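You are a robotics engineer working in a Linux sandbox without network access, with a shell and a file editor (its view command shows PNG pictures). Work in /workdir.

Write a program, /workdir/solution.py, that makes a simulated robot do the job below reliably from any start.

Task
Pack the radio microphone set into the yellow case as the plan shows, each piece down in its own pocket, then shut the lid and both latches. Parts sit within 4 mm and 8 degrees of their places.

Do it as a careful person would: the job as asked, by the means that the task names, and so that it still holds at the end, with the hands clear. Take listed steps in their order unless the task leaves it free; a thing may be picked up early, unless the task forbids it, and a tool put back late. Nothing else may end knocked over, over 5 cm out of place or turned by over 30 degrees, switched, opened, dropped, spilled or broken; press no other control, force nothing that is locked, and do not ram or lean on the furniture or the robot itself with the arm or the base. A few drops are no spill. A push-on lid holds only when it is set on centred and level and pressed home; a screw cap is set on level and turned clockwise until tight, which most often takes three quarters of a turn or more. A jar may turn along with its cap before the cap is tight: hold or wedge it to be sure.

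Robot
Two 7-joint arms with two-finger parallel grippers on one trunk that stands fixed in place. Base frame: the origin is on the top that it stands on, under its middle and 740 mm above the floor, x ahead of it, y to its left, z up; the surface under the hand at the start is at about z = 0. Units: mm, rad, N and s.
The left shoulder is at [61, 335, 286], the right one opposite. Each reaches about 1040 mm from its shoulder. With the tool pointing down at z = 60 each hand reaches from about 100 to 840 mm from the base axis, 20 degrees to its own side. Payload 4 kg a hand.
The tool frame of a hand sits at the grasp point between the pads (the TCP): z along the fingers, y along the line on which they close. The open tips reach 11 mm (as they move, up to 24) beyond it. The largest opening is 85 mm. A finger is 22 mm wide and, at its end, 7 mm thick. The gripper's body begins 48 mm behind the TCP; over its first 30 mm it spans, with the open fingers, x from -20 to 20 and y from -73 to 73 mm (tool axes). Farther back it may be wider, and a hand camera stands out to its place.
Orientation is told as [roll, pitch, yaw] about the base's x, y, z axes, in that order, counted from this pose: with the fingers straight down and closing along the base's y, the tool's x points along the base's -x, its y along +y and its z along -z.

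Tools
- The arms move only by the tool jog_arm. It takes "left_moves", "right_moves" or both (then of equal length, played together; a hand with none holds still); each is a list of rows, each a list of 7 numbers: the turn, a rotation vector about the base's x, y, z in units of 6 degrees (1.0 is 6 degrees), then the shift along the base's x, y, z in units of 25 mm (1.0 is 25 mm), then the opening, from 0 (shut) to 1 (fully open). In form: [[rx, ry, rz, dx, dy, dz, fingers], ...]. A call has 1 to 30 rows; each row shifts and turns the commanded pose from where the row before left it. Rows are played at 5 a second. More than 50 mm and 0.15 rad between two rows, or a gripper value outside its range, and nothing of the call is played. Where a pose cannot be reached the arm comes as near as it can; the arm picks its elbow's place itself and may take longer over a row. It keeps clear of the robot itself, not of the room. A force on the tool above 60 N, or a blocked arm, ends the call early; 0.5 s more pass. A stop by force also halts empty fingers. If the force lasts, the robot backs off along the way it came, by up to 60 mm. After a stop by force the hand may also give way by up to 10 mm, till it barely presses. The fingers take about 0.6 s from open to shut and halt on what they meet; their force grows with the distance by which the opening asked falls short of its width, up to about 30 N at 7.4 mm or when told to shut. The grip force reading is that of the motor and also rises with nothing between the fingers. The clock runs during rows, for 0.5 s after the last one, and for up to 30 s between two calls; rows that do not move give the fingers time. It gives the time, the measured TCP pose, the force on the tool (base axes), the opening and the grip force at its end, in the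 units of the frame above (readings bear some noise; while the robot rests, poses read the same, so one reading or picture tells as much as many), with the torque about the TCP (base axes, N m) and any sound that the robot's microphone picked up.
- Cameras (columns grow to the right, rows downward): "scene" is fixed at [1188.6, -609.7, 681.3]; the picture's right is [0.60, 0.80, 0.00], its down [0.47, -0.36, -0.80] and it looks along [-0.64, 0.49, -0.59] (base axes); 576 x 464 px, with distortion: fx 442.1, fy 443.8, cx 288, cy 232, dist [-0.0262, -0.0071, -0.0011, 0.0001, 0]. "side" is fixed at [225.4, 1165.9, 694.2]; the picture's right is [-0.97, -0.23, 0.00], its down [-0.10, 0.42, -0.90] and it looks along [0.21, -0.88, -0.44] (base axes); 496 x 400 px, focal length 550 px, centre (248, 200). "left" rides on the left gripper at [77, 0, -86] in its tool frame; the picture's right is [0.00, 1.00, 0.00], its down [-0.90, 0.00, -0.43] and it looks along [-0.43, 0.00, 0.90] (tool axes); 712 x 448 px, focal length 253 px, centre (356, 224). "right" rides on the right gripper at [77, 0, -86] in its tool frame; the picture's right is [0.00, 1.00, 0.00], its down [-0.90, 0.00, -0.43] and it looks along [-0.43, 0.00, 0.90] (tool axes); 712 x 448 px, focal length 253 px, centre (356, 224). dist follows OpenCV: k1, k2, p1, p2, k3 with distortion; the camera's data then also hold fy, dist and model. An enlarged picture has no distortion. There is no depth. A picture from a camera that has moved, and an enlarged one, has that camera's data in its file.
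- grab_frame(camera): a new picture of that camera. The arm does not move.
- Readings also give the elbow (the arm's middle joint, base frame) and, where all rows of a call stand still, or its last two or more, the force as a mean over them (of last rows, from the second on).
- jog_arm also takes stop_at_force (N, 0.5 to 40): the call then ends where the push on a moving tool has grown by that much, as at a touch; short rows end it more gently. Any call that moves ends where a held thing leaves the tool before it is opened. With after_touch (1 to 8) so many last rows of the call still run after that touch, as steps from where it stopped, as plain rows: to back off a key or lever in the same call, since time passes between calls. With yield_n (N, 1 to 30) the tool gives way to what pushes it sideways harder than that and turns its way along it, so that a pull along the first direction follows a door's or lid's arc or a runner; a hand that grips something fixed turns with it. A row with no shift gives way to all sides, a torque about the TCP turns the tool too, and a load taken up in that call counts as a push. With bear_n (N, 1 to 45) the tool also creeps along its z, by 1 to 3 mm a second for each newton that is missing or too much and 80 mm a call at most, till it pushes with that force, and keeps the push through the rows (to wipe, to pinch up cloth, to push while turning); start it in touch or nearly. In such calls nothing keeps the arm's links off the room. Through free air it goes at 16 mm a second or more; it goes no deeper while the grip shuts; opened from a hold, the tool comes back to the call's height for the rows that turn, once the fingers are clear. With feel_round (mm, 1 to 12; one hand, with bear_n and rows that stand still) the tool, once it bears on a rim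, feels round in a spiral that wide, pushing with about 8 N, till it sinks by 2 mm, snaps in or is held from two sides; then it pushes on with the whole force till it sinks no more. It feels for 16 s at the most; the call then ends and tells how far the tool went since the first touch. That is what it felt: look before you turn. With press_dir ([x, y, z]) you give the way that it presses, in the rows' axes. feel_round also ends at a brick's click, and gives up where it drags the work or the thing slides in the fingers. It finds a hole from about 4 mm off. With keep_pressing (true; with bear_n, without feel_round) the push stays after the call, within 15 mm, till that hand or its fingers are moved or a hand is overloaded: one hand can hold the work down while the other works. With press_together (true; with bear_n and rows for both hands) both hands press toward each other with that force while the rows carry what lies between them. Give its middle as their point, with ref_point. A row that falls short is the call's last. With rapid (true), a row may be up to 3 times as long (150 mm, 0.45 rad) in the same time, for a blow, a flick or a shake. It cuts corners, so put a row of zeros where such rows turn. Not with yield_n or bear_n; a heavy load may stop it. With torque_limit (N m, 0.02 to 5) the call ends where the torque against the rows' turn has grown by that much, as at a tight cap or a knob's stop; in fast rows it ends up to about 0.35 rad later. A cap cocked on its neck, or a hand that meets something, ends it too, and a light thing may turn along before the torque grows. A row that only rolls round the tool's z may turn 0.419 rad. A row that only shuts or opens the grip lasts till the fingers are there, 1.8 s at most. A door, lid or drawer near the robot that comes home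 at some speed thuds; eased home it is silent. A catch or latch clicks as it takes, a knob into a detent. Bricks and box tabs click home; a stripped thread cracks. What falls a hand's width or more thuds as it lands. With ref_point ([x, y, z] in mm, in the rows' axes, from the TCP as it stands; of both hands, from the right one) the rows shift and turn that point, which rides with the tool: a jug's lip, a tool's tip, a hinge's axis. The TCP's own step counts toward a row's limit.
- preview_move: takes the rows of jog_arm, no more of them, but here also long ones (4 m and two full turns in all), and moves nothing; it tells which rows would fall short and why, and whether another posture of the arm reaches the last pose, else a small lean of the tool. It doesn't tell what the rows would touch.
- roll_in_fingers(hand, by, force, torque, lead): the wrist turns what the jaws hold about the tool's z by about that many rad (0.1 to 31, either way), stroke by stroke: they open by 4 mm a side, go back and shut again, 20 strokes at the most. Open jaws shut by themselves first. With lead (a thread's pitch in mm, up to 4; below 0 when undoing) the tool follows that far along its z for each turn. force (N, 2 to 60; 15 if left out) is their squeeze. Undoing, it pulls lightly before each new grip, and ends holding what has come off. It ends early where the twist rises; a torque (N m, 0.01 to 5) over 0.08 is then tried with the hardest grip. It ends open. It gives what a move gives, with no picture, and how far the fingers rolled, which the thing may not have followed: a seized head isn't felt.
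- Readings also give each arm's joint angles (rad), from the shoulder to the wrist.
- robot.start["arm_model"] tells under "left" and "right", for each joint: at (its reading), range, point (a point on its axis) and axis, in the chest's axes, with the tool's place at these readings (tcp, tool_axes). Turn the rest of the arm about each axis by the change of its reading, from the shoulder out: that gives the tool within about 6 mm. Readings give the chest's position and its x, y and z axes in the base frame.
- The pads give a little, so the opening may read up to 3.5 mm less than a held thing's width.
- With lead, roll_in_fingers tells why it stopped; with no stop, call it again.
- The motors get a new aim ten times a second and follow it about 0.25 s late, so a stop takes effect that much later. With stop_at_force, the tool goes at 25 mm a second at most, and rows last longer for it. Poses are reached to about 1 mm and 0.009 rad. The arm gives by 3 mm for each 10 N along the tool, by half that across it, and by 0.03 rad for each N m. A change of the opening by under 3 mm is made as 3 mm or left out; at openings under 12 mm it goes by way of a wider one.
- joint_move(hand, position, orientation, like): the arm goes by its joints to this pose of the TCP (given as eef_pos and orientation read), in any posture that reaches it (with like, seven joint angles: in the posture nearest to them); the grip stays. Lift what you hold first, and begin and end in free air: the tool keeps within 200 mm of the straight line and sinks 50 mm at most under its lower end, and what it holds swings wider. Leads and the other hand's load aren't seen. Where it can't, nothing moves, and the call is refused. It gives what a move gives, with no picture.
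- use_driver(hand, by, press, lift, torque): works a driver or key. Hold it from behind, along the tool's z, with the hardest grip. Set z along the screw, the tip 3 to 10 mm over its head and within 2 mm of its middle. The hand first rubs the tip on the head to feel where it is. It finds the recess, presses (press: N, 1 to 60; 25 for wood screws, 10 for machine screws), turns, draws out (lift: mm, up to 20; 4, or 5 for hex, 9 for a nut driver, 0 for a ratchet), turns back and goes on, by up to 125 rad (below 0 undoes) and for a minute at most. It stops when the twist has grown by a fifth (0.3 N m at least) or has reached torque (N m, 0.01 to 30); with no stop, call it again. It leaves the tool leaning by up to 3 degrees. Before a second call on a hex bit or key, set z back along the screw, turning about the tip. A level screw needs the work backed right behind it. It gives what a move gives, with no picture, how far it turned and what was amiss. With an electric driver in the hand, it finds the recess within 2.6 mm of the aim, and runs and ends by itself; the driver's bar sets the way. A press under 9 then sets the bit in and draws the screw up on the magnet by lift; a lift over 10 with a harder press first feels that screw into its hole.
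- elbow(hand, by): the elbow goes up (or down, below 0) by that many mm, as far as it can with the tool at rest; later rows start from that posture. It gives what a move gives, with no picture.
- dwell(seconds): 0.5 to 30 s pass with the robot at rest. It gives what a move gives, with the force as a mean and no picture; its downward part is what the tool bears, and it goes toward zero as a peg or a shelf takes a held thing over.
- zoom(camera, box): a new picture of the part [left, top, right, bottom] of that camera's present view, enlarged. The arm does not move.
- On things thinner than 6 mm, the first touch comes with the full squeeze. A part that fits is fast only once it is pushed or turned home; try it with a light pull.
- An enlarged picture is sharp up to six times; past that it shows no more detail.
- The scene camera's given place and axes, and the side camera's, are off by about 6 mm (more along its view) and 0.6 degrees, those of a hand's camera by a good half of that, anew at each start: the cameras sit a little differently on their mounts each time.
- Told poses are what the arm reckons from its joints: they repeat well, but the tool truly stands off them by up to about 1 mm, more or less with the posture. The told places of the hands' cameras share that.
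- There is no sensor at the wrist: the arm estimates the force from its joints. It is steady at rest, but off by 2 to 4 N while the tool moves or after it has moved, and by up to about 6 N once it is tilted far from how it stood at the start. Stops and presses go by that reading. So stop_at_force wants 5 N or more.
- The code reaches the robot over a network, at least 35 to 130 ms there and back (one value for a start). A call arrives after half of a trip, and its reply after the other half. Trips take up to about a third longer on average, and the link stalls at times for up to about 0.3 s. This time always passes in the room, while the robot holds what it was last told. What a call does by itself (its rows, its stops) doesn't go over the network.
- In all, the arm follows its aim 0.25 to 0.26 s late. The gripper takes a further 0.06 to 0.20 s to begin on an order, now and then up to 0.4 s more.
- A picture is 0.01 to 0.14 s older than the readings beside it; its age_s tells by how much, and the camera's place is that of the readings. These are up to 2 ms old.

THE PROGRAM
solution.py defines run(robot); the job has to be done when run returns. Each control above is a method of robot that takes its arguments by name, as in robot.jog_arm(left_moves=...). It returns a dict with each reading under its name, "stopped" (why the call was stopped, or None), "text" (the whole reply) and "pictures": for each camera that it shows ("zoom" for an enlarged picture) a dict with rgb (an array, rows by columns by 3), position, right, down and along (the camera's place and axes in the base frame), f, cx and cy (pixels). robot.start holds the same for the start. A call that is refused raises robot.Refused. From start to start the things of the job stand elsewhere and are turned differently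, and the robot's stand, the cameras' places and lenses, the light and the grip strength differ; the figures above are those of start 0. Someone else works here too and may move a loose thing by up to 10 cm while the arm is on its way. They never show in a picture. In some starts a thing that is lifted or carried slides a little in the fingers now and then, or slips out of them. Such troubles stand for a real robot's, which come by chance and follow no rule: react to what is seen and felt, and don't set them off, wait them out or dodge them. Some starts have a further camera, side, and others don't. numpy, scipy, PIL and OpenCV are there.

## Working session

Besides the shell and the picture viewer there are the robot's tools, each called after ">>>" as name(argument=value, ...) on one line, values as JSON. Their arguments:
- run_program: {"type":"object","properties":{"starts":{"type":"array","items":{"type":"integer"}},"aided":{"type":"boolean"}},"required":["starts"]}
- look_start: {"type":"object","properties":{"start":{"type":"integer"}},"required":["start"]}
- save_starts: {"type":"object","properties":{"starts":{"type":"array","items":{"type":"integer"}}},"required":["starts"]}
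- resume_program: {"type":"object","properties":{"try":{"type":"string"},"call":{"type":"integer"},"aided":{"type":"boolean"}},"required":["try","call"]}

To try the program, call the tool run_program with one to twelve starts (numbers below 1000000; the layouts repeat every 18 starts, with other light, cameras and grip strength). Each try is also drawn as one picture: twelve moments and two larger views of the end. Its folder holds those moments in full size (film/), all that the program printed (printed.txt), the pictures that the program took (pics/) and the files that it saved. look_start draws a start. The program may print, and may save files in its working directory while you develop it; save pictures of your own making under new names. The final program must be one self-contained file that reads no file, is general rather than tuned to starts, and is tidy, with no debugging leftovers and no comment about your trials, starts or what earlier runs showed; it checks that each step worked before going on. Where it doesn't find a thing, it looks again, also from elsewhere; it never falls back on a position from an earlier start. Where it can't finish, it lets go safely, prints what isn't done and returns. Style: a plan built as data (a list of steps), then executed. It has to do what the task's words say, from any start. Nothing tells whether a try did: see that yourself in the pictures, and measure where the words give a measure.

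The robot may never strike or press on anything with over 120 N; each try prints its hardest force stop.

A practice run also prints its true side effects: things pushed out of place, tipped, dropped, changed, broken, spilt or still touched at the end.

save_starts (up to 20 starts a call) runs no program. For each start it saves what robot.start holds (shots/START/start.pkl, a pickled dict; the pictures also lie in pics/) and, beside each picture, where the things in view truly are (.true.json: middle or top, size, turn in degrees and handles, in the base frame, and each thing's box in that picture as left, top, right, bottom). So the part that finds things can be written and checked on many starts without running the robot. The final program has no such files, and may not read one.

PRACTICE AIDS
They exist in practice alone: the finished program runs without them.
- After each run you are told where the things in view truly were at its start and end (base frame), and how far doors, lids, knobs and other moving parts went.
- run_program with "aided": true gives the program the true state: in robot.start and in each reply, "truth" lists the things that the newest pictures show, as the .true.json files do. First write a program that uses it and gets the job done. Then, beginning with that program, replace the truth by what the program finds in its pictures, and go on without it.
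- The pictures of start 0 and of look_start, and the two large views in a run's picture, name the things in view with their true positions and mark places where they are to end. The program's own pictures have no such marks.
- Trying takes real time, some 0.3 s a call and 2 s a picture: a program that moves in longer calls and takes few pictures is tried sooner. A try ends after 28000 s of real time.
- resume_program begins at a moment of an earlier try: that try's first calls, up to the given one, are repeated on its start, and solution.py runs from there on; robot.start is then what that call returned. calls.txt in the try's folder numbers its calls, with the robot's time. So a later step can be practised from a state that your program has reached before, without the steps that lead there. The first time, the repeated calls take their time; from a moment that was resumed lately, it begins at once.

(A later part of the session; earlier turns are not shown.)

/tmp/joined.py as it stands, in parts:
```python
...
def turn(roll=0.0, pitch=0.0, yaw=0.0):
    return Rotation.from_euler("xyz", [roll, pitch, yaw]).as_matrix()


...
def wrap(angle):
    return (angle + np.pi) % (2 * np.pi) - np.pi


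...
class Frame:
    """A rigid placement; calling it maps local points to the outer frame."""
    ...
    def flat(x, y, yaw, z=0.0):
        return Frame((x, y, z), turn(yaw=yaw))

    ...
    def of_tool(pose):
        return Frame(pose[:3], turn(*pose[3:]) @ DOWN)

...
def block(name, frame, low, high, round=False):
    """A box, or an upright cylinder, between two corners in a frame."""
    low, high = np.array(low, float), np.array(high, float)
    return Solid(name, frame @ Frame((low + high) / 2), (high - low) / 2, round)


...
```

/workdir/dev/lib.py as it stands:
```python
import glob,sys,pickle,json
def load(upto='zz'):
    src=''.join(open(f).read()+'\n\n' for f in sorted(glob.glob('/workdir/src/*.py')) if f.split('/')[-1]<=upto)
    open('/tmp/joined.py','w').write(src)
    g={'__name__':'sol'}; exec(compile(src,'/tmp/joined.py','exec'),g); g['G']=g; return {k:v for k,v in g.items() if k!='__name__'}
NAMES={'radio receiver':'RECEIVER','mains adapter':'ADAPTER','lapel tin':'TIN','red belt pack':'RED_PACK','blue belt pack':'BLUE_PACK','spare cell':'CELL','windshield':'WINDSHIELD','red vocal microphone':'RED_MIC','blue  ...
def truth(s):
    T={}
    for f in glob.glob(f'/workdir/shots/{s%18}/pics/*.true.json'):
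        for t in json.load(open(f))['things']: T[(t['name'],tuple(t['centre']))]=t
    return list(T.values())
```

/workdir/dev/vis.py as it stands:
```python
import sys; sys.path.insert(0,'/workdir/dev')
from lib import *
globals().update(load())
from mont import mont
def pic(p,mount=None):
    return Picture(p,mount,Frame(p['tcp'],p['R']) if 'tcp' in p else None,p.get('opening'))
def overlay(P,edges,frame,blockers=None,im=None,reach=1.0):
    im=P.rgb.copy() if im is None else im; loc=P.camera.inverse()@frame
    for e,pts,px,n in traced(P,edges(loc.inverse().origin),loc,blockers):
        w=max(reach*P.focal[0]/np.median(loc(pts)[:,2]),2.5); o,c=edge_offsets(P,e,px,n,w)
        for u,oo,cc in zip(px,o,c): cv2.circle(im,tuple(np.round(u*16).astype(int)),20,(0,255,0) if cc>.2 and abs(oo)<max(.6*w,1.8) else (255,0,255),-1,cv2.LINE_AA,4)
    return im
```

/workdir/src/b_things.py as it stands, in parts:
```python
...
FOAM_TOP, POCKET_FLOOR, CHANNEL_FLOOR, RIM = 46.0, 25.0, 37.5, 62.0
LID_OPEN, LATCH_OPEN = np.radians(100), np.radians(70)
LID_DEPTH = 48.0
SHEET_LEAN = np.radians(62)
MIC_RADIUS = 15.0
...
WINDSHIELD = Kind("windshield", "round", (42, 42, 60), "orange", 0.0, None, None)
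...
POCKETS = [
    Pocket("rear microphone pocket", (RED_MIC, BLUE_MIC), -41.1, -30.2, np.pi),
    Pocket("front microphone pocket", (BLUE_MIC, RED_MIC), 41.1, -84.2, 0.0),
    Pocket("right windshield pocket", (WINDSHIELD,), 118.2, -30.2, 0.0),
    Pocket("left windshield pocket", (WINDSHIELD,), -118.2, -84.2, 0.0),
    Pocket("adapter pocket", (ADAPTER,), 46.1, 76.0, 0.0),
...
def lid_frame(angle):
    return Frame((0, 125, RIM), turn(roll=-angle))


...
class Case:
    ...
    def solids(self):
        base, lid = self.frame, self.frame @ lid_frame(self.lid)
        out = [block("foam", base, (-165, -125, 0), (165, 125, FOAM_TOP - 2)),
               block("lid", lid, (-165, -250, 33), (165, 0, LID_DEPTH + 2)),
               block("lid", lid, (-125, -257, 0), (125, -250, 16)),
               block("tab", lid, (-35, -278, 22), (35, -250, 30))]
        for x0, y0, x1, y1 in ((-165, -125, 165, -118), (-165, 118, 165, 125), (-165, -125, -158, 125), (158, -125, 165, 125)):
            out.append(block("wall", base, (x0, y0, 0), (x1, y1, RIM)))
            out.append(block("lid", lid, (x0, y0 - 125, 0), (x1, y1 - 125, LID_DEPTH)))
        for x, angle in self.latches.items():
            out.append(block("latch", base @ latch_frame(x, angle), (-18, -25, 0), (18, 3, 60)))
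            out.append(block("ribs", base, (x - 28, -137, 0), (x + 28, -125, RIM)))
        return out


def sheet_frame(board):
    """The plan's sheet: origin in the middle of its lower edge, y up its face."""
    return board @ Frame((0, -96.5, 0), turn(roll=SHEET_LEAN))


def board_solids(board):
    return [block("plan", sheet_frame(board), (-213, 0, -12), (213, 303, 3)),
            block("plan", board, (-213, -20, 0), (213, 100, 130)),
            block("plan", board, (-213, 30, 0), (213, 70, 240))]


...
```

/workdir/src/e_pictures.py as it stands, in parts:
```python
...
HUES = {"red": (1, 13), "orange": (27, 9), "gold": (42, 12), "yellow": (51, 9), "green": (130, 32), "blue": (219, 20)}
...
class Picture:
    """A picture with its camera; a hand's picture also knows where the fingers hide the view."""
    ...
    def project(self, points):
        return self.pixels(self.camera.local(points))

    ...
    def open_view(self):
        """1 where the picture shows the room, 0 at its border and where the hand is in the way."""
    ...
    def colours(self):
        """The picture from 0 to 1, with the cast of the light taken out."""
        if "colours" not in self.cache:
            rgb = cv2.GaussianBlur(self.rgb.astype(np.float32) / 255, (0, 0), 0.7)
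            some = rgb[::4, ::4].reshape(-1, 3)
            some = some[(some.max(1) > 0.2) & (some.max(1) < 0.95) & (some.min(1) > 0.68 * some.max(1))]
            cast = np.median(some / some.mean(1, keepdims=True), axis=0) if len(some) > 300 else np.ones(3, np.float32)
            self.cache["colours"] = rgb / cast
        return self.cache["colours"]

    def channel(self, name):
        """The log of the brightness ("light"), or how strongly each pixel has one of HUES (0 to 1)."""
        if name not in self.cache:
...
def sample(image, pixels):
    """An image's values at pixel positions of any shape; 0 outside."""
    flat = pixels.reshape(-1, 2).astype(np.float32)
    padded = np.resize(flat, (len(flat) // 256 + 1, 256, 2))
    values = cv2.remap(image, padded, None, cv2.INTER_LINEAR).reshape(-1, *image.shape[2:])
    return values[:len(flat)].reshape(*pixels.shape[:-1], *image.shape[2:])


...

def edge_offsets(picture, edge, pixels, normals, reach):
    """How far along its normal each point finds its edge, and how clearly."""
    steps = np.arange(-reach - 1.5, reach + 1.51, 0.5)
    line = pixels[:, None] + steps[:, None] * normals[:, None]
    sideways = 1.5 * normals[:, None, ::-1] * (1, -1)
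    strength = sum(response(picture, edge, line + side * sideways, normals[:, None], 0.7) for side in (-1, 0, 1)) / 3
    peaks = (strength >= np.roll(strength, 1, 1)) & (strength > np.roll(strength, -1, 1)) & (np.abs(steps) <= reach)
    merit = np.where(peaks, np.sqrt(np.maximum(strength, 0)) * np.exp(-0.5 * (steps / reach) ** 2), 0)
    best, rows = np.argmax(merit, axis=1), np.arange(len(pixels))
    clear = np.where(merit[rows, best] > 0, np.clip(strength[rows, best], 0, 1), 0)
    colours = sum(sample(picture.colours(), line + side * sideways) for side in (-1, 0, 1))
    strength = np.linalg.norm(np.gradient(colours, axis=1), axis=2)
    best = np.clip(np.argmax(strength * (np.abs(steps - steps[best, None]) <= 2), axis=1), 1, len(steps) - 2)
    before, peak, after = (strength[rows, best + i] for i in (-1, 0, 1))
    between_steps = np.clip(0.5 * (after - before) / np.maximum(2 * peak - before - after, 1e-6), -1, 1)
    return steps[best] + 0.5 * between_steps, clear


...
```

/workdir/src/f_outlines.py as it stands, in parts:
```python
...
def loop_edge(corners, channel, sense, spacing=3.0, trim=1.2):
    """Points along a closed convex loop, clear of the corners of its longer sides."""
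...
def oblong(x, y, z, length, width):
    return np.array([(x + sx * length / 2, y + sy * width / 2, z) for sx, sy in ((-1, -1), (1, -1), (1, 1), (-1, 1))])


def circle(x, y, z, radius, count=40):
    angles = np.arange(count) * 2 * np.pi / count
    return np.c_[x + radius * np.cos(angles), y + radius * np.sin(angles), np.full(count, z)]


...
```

View /workdir/out/m.png

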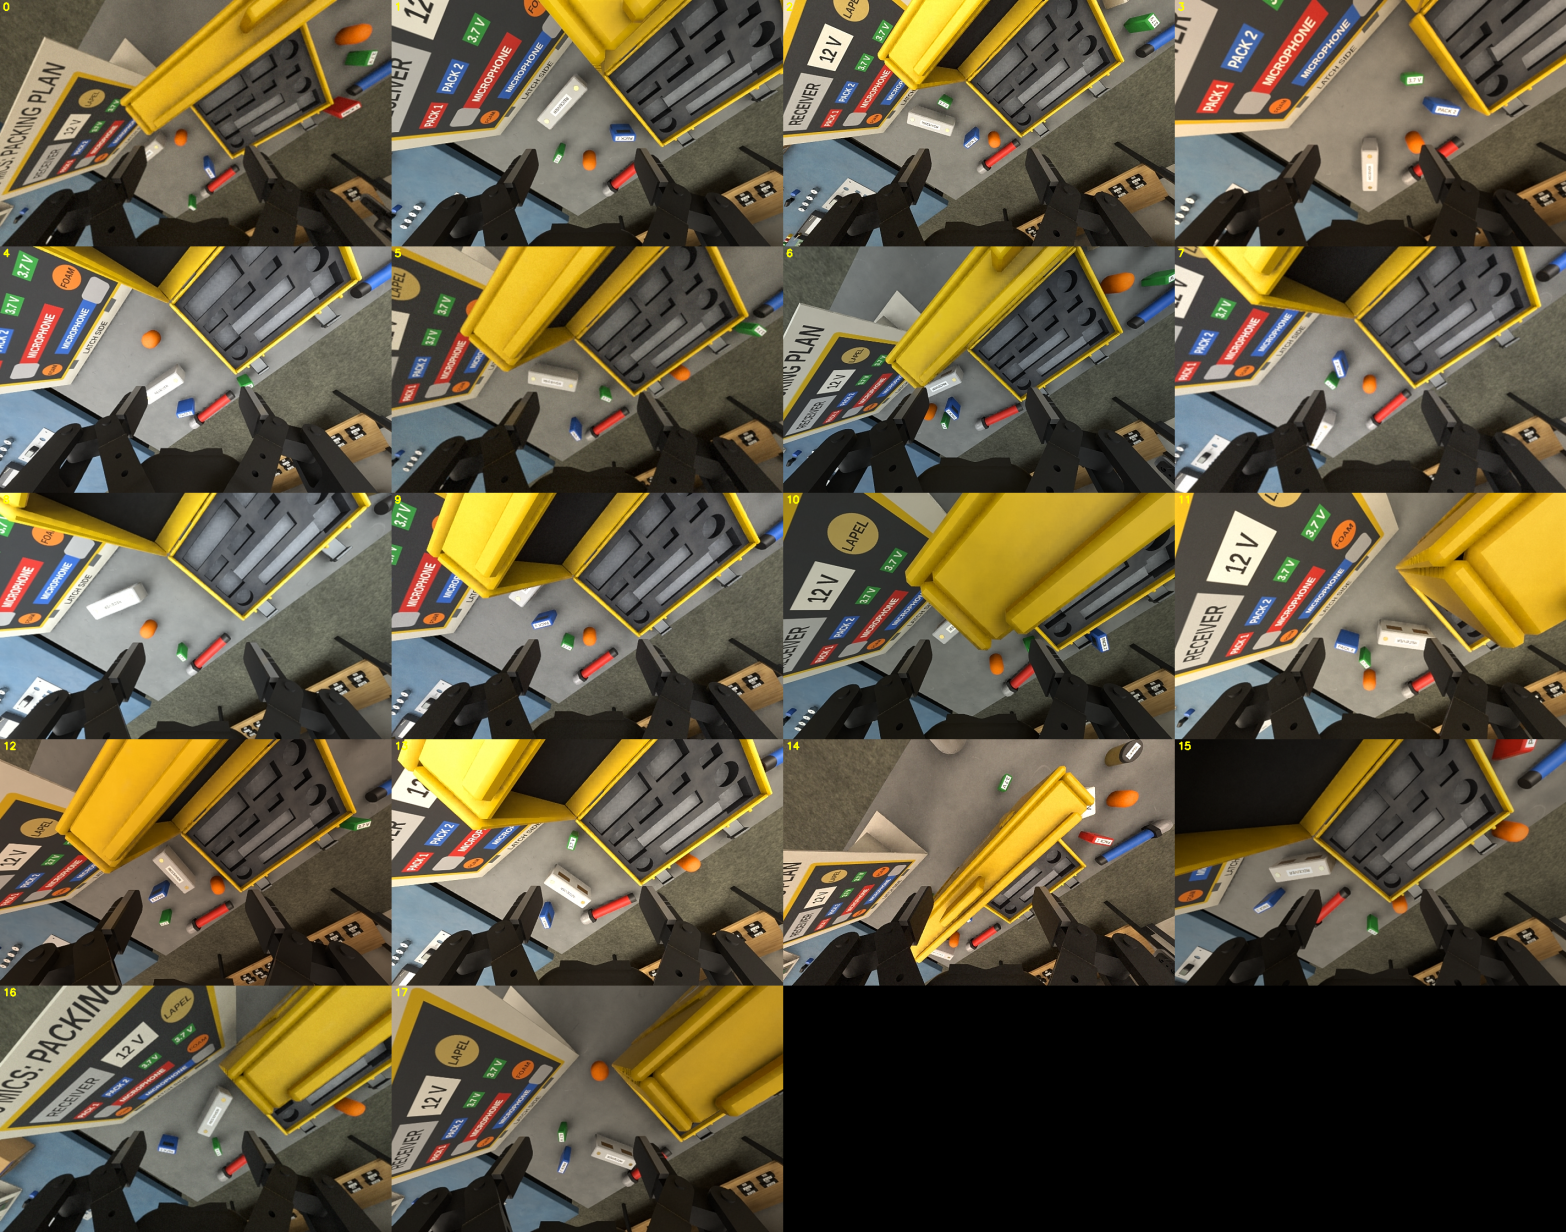

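```bash
cd /workdir && python - <<'EOF'
s=open('src/b_things.py').read()
s=s.replace("SHEET_LEAN = np.radians(62)","SHEET_LEAN = np.radians(60.5)")
s=s.replace('''def board_solids(board):''','''def on_sheet(points):
    """Where the plan draws points of the case, in the board's frame."""
    return sheet_frame(Frame())(np.asarray(points, float) * (1.09, 0.92, 0) + (0, 150, 0))


def board_solids(board):''')
s=s.replace('block("lid", lid, (-165, -250, 33), (165, 0, LID_DEPTH + 2))','block("lid", lid, (-168, -253, 33), (168, 0, LID_DEPTH + 4))')
open('src/b_things.py','w').write(s)

s=open('src/e_pictures.py').read()
old=s[s.index("            some = rgb[::4, ::4]"):s.index('            self.cache["colours"] = rgb / cast')]
new='''            some = rgb[::4, ::4].reshape(-1, 3)
            some = some[(some.max(1) > 0.18) & (some.max(1) < 0.97)]
            cast = np.ones(3, np.float32)
            for greyness in (0.6, 0.78):
                grey = some[(some / cast).min(1) > greyness * (some / cast).max(1)]
                if len(grey) > 300:
                    cast = np.median(grey / grey.mean(1, keepdims=True), axis=0)
'''
s=s.replace(old,new)
s=s.replace('''def edge_offsets(''','''def locate(pictures, marks, around, reach, step=8.0):
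    """(score, frame) of the level placement at which the pictures best show a thing's (hues, points, weight) marks."""
    margin = int(max(np.linalg.norm(points[:, :2], axis=1).max() for _, points, _ in marks) / step) + 1
    count = int(reach / step)
    axis = step * np.arange(-count - margin, count + margin + 1)
    x, y = np.meshgrid(axis + around[0], axis + around[1], indexing="ij")
    yaws = np.radians(np.arange(0, 360, 3))
    side = 2 * count + 1
    scores = np.zeros((len(yaws), side, side), np.float32)
    for hues, points, weight in marks:
        layers = [np.dstack([cv2.GaussianBlur(sum(map(p.channel, hues)), (0, 0), 1), np.ones_like(p.open_view())]) * p.open_view()[..., None]
                  for p in pictures]
        for height in np.unique(points[:, 2]):
            level = np.dstack([x, y, np.full_like(x, height)])
            total = sum(sample(layer, picture.project(level)) for picture, layer in zip(pictures, layers))
            plan = total[..., 0] / np.maximum(total[..., 1], 1) * weight / len(points)
            for score, yaw in zip(scores, yaws):
                for i, j, _ in np.round(points[points[:, 2] == height] @ turn(yaw=yaw).T / step).astype(int) + margin:
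                    score += plan[i:i + side, j:j + side]
    k, i, j = np.unravel_index(np.argmax(scores), scores.shape)
    return scores[k, i, j], Frame.flat(x[i + margin, 0], y[0, j + margin], yaws[k])


def edge_offsets(''')
open('src/e_pictures.py','w').write(s)

s=open('src/f_outlines.py').read()
s+='''

def case_marks():
    """The open case: a yellow rim on tray and lid, and none inside them or round the tray."""
    def ring(length, width, z):
        return loop_edge(oblong(0, 0, z, length, width), None, 0, 30.0).points

    lid = lid_frame(LID_OPEN)
    crest = lid([(x, -250, z) for x in np.linspace(-150, 150, 7) for z in (6, 40)])
    return [(["yellow"], ring(323, 243, RIM), 1.0), (["yellow"], crest.round(), 0.3),
            (["yellow"], ring(275, 195, RIM), -0.7), (["yellow"], ring(375, 295, 0), -0.3)]


def patch(pocket):
    """Points on the plan's drawing of a piece, clear of its print."""
    length, width = (120, 26) if pocket.kinds[0].form == "mic" else np.multiply(pocket.kinds[0].size[:2], 0.85)
    points = [(x * length / 2 - 22 * (pocket.kinds[0].form == "mic"), y * 0.8 * width / 2, 0) for x in (-0.7, 0, 0.7) for y in (-1, 1)]
    return on_sheet(Frame.flat(pocket.x, pocket.y, pocket.yaw)(points))


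def board_marks():
    """The plan: coloured patches on a dark ground."""
    def patches(tint):
        return np.concatenate([patch(pocket) for pocket in POCKETS if pocket.kinds[0].tint in tint]).round()

    ground = on_sheet([(x, y, 0) for x in np.linspace(-135, 135, 7) for y in (-57, 0, 44)]).round()
    return [(["red", "blue"], patches(("red", "blue")), 0.5), (["orange"], patches(("orange",)), 0.3),
            (["green"], patches(("green",)), 0.2), (list(HUES), ground, -0.5)]


def sheet_edges(_):
    """The plan's yellow frame and coloured bars."""
    return [loop_edge(on_sheet(oblong(0, 0, 0, 314, 234)), "yellow", -1, 10.0, 10),
            *(loop_edge(on_sheet(circle(pocket.x, pocket.y, 0, 21.5, 16)), "orange", 1) for pocket in POCKETS if WINDSHIELD in pocket.kinds)]
'''
open('src/f_outlines.py','w').write(s)
EOF
cat > dev/v6.py <<'EOF'
from vis import *
for s in range(18):
    d=pickle.load(open(f'shots/{s}/start.pkl','rb')); T=truth(s)
    Ps=[Picture(p,None,Frame.of_tool(np.r_[d[n+'_eef_pos'],d[n+'_orientation']]),85) if n in('left','right') else Picture(p) for n,p in d['pictures'].items()]
    out=f'{s} '
    for nm,m in(('yellow case',case_marks()),('packing plan',board_marks())):
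        t0=time.time(); sc,f=locate(Ps,m,(400,0),800); t=[t for t in T if t['name']==nm]
        out+=f' | {sc:.2f} '+(f"{(f.origin-t[0]['centre'])[:2].round()} {np.degrees(wrap(f.yaw-np.radians(t[0]['yaw']))):.0f}" if t else f'? {f.origin.round()} {np.degrees(f.yaw):.0f}')+f' {time.time()-t0:.1f}s'
    print(out)
EOF
python dev/v6.py; cat dev/kin0.py | tail -15
```

```text
0  | 0.84 [ 8. -1.] -1 0.4s | 0.44 [ 4. -5.] 0 0.7s
1  | 0.64 [  5. -16.] 0 0.3s | 0.48 [ 7. -5.] 1 0.6s
2  | 0.61 [6. 3.] -2 0.3s | 0.43 [1. 6.] 0 0.6s
3  | 0.69 [4. 3.] -3 0.3s | 0.46 [-2.  4.] -2 0.6s
4  | 0.48 [25. -2.] -2 0.3s | 0.51 [-2.  0.] -2 0.6s
5  | 0.81 [  9. -10.] 0 0.3s | 0.62 [ 4. -5.] 0 0.6s
6  | 0.83 [-3. -5.] -2 0.3s | 0.27 [-4. -4.] 0 0.6s
7  | 0.76 [0. 1.] -2 0.3s | 0.45 [-2.  2.] 0 0.6s
8  | 0.65 [ 20. -23.] -2 0.3s | 0.56 [-1. -4.] 1 0.6s
9  | 0.61 [ 15. -13.] 0 0.3s | 0.60 [10. -3.] 0 0.6s
10  | 0.50 [ 12. -21.] -3 0.3s | 0.34 [ 4. -3.] -1 0.6s
11  | 0.57 [-7. -2.] 0 0.3s | 0.37 [ 3. -1.] 1 0.6s
12  | 0.69 [-4.  1.] 1 0.3s | 0.24 [  7. -22.] 1 0.6s
13  | 0.72 [ 9. -4.] 0 0.3s | 0.38 [ 6. -6.] 2 0.6s
14  | 0.78 [4. 4.] 2 0.3s | 0.52 ? [ 464. -648.    0.] 135 0.6s
15  | 0.75 [8. 2.] 3 0.3s | 0.63 ? [ 440. -592.    0.] 138 0.6s
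16  | 0.76 [-3.  2.] -2 0.3s | 0.46 [ 0. -7.] 2 0.6s
17  | 0.78 [ 1. -2.] 0 0.3s | 0.70 [ 3. -3.] 0 0.6s
            dq=Ji@e
            if ref is not None and it<n-10: dq+=(np.eye(7)-Ji@J)@(0.3*np.array([0,0,1,0,1,0,0])*(ref-q))
            q+=dq*min(1,0.4/max(1e-9,np.abs(dq).max()))
            q[::2]=(q[::2]+np.pi)%(2*np.pi)-np.pi
        return q,np.linalg.norm(e)
def jmove(b,h,p,R):
    k=Kin(b.r.start,h); p=np.array(p,float)
    az=np.arctan2(p[1]-k.P[1][1],p[0]-k.P[1][0]); sg=-1 if h=='left' else 1
    q0=np.array([sg*az,0.5,0,1.4,0,1.2,0])
    q,e=k.ik(p,R,q0,q0)
    try:
        r=b.upd(b.r.joint_move(hand=h,position=list(map(float,p)),orientation=list(map(float,R2ori(R))),like=list(map(float,np.clip(q,k.rng[:,0],k.rng[:,1])))))
        p1,R1=b.pose(h); b.cmd[h]=(p,R)
        print('jmove',h,np.round(p,1),'err',(p1-p).round(1),np.degrees(Rot.from_matrix(R1@R.T).as_rotvec()).round(2),'q',b.last[h+'_joint angles'],'t',b.last['time_s'],r['stopped'])
    except b.r.Refused as ex: print('REFUSED',ex)
```

```bash
cd /workdir && grep -E "opening|floor|truth" runs/005_start4/printed.txt | cut -c1-250 | head -40; python -c "
import PIL; print(PIL.__version__)
from PIL import ImageFont; f=ImageFont.load_default(40); print(f, f.getbbox('PACK 1'))"; head -c 1500 runs/009_start0/calls.txt
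```

```text
blue vocal microphone opening 29.5 31.0 [1.2, -1.9, 0.9]
blue vocal microphone floor 43.84457092509234 stopped in row 5 (left hand): the force on the tool changed by as much as was asked; the commanded pose now lies on the row's line, as far along as the tool got [0.2, -0.9, 0.0]
  truth {'name': 'blue vocal microphone', 'centre': [424.0, -4.0, 54.0], 'size': [202.0, 48.0, 42.0], 'yaw': 135.0, 'tilt': 15, 'foot_top_z': [27.0, 80.0]} [ 41.5 -86.4  54. ]
red belt pack opening 22.1 31.1 [-1.7, 0.7, 1.0]
red belt pack floor 47.332281897192985 stopped in row 4 (left hand): the force on the tool changed by as much as was asked; the commanded pose now lies on the row's line, as far along as the tool got [1.5, 0.3, 0.1]
  truth {'name': 'red belt pack', 'centre': [450.0, -187.0, 68.0], 'size': [58.0, 22.0, 66.0], 'yaw': 134.0, 'tilt': 25, 'foot_top_z': [26.0, 111.0]} [-107.8   22.5   68. ]
windshield opening 0.0 22.9 [0.4, 1.6, 1.4]
windshield floor -3.039569199083587 None [1.2, 0.1, 0.9]
  truth {'name': 'windshield', 'centre': [503.0, -358.0, 30.0], 'size': [42.0, 42.0, 60.0], 'yaw': 1.0, 'tilt': 0, 'foot_top_z': [0.0, 60.0]} [-267.4  103.7   30. ]
  truth {'name': 'windshield', 'centre': [176.0, 164.0, 30.0], 'size': [42.0, 42.0, 60.0], 'yaw': -52.0, 'tilt': 0, 'foot_top_z': [0.0, 60.0]} [334.9 -25.7  30. ]
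lapel tin opening 41.5 30.9 [1.9, 10.5, 8.0]
lapel tin floor 58.46043080091642 stopped in row 3 (left hand): the force on the tool changed by as much as was asked; the commanded pose now lies on the row's line, as far along as the tool got [3.7, -0.3, 0.4]
  truth {'name': 'lapel tin', 'centre': [254.0, -61.0, 88.0], 'size': [42.0, 42.0, 52.0], 'yaw': -1.0, 'tilt': 0, 'foot_top_z': [62.0, 114.0]} [119.2  75.2  88. ]
spare cell opening 0.0 24.7 [2.2, -0.4, 2.2]
spare cell floor 23.54850803118353 stopped in row 9 (left hand): the force on the tool changed by as much as was asked; the commanded pose now lies on the row's line, as far along as the tool got [1.4, -0.3, 1.0]
  truth {'name': 'spare cell', 'centre': [636.0, -83.0, 29.0], 'size': [36.0, 20.0, 58.0], 'yaw': -63.0, 'tilt': 0, 'foot_top_z': [0.0, 58.0]} [-162.9 -183.3   29. ]
  truth {'name': 'spare cell', 'centre': [100.0, 135.0, 29.0], 'size': [36.0, 20.0, 58.0], 'yaw': 142.0, 'tilt': 0, 'foot_top_z': [0.0, 58.0]} [367.  49.  29.]
red vocal microphone opening 27.1 1.0 [0.1, 1.3, 4.9]
red vocal microphone floor 35.544570925092344 stopped in row 6 (right hand): the force on the tool changed by as much as was asked; the commanded pose now lies on the row's line, as far along as the tool got [2.4, 1.3, 3.2]
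  truth {'name': 'red vocal microphone', 'centre': [774.0, -183.0, 19.0], 'size': [202.0, 48.0, 42.0], 'yaw': -45.0, 'tilt': 2, 'foot_top_z': [-6.0, 43.0]} [-330.8 -212.6   19. ]
radio receiver opening 42.0 30.7 [0.7, 0.5, 0.3]
radio receiver floor 47.6604308009164 stopped in row 4 (right hand): the force on the tool changed by as much as was asked; the commanded pose now lies on the row's line, as far along as the tool got [0.8, -1.0, 0.1]
  truth {'name': 'radio receiver', 'centre': [388.0, -201.0, 80.0], 'size': [140.0, 42.0, 64.0], 'yaw': 134.0, 'tilt': 0, 'foot_top_z': [48.0, 112.0]} [-74.6  76.7  80. ]
blue belt pack opening 22.1 30.3 [0.8, 1.1, 2.0]
blue belt pack floor 52.03228189719299 stopped in row 3 (right hand): the force on the tool changed by as much as was asked; the commanded pose now lies on the row's line, as far along as the tool got [0.7, -0.1, 2.7]
  truth {'name': 'blue belt pack', 'centre': [398.0, -134.0, 81.0], 'size': [58.0, 22.0, 66.0], 'yaw': 134.0, 'tilt': 0, 'foot_top_z': [48.0, 114.0]} [-33.6  22.9  81. ]
spare cell opening 41.5 30.9 [-10.9, -5.9, 39.6]
spare cell floor 7.648508031183525 stopped in row 12 (right hand): the force on the tool changed by as much as was asked; the commanded pose now lies on the row's line, as far along as the tool got [-0.1, -0.8, 4.5]
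  truth {'name': 'spare cell', 'centre': [656.0, -69.0, 29.0], 'size': [36.0, 20.0, 58.0], 'yaw': -35.0, 'tilt': 0, 'foot_top_z': [0.0, 58.0]} [-166.8 -207.4   29. ]
  truth {'name': 'spare cell', 'centre': [100.0, 135.0, 29.0], 'size': [36.0, 20.0, 58.0], 'yaw': 142.0, 'tilt': 0, 'foot_top_z': [0.0, 58.0]} [367.  49.  29.]
12.3.0
<PIL.ImageFont.FreeTypeFont object at 0x7fd82f2f1d30> (0, 10, 135, 40)
1 1.8 s jog_arm
2 3.0 s jog_arm
3 13.2 s joint_move
4 20.6 s joint_move
5 20.8 s grab_frame
6 22.0 s jog_arm
7 22.1 s grab_frame
8 23.9 s jog_arm
9 24.9 s jog_arm
10 26.3 s jog_arm
11 26.5 s grab_frame
12 27.9 s jog_arm
13 28.1 s grab_frame
14 29.5 s jog_arm
15 29.7 s grab_frame
16 31.1 s jog_arm
17 31.3 s grab_frame
18 32.8 s jog_arm
19 32.9 s grab_frame
20 34.3 s jog_arm
21 34.5 s grab_frame
22 34.6 s grab_frame
23 37.5 s jog_arm
24 37.6 s grab_frame
25 40.1 s jog_arm
26 40.2 s grab_frame
27 41.7 s jog_arm
28 41.8 s grab_frame
29 45.3 s joint_move
30 47.8 s jog_arm
31 47.9 s grab_frame
32 49.4 s jog_arm
33 49.5 s grab_frame
34 51.3 s jog_arm
35 52.8 s jog_arm
36 52.9 s grab_frame
37 54.4 s jog_arm
38 54.5 s grab_frame
39 56.0 s jog_arm
40 56.1 s grab_frame
41 56.3 s grab_frame
42 58.3 s jog_arm
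43 58.5 s grab_frame
44 59.7 s jog_arm
45 59.8 s grab_frame
46 61.2 s jog_arm
47 62.4 s jog_arm
48 63.6 s jog_arm
49 63.7 s grab_frame
50 65.1 s jog_arm
51 65.2 s grab_frame
52 66.5 s jog_arm
53 66.6 s grab_frame
54 67.9 s jog_arm
55 68.0 s grab_frame
56 69.3 s jog_arm
57 69.5 s grab_frame
58 70.7 s jog_arm
59 71.1 s grab_frame
60 72.3 s jog_arm
61 72.5 s grab_frame
62 73.7 s jog_arm
63 73.9 s grab_frame
64 75.1 s jog_arm
65 75.2 s grab_frame
66 76.1 s jog_arm
67 77.5 s jog_arm
68 77.6 s grab_frame
69 79.4 s jog_arm
70 79.5 s grab_frame
71 81.0 s jog_arm
72 81.2 s grab_frame
73 83.3 s jog_arm
74 84.7 s jog_arm
75 84.9 s grab_frame
76 86.3 s jog_arm
77 86.5 s grab_frame
78 87.9 s jog_
```

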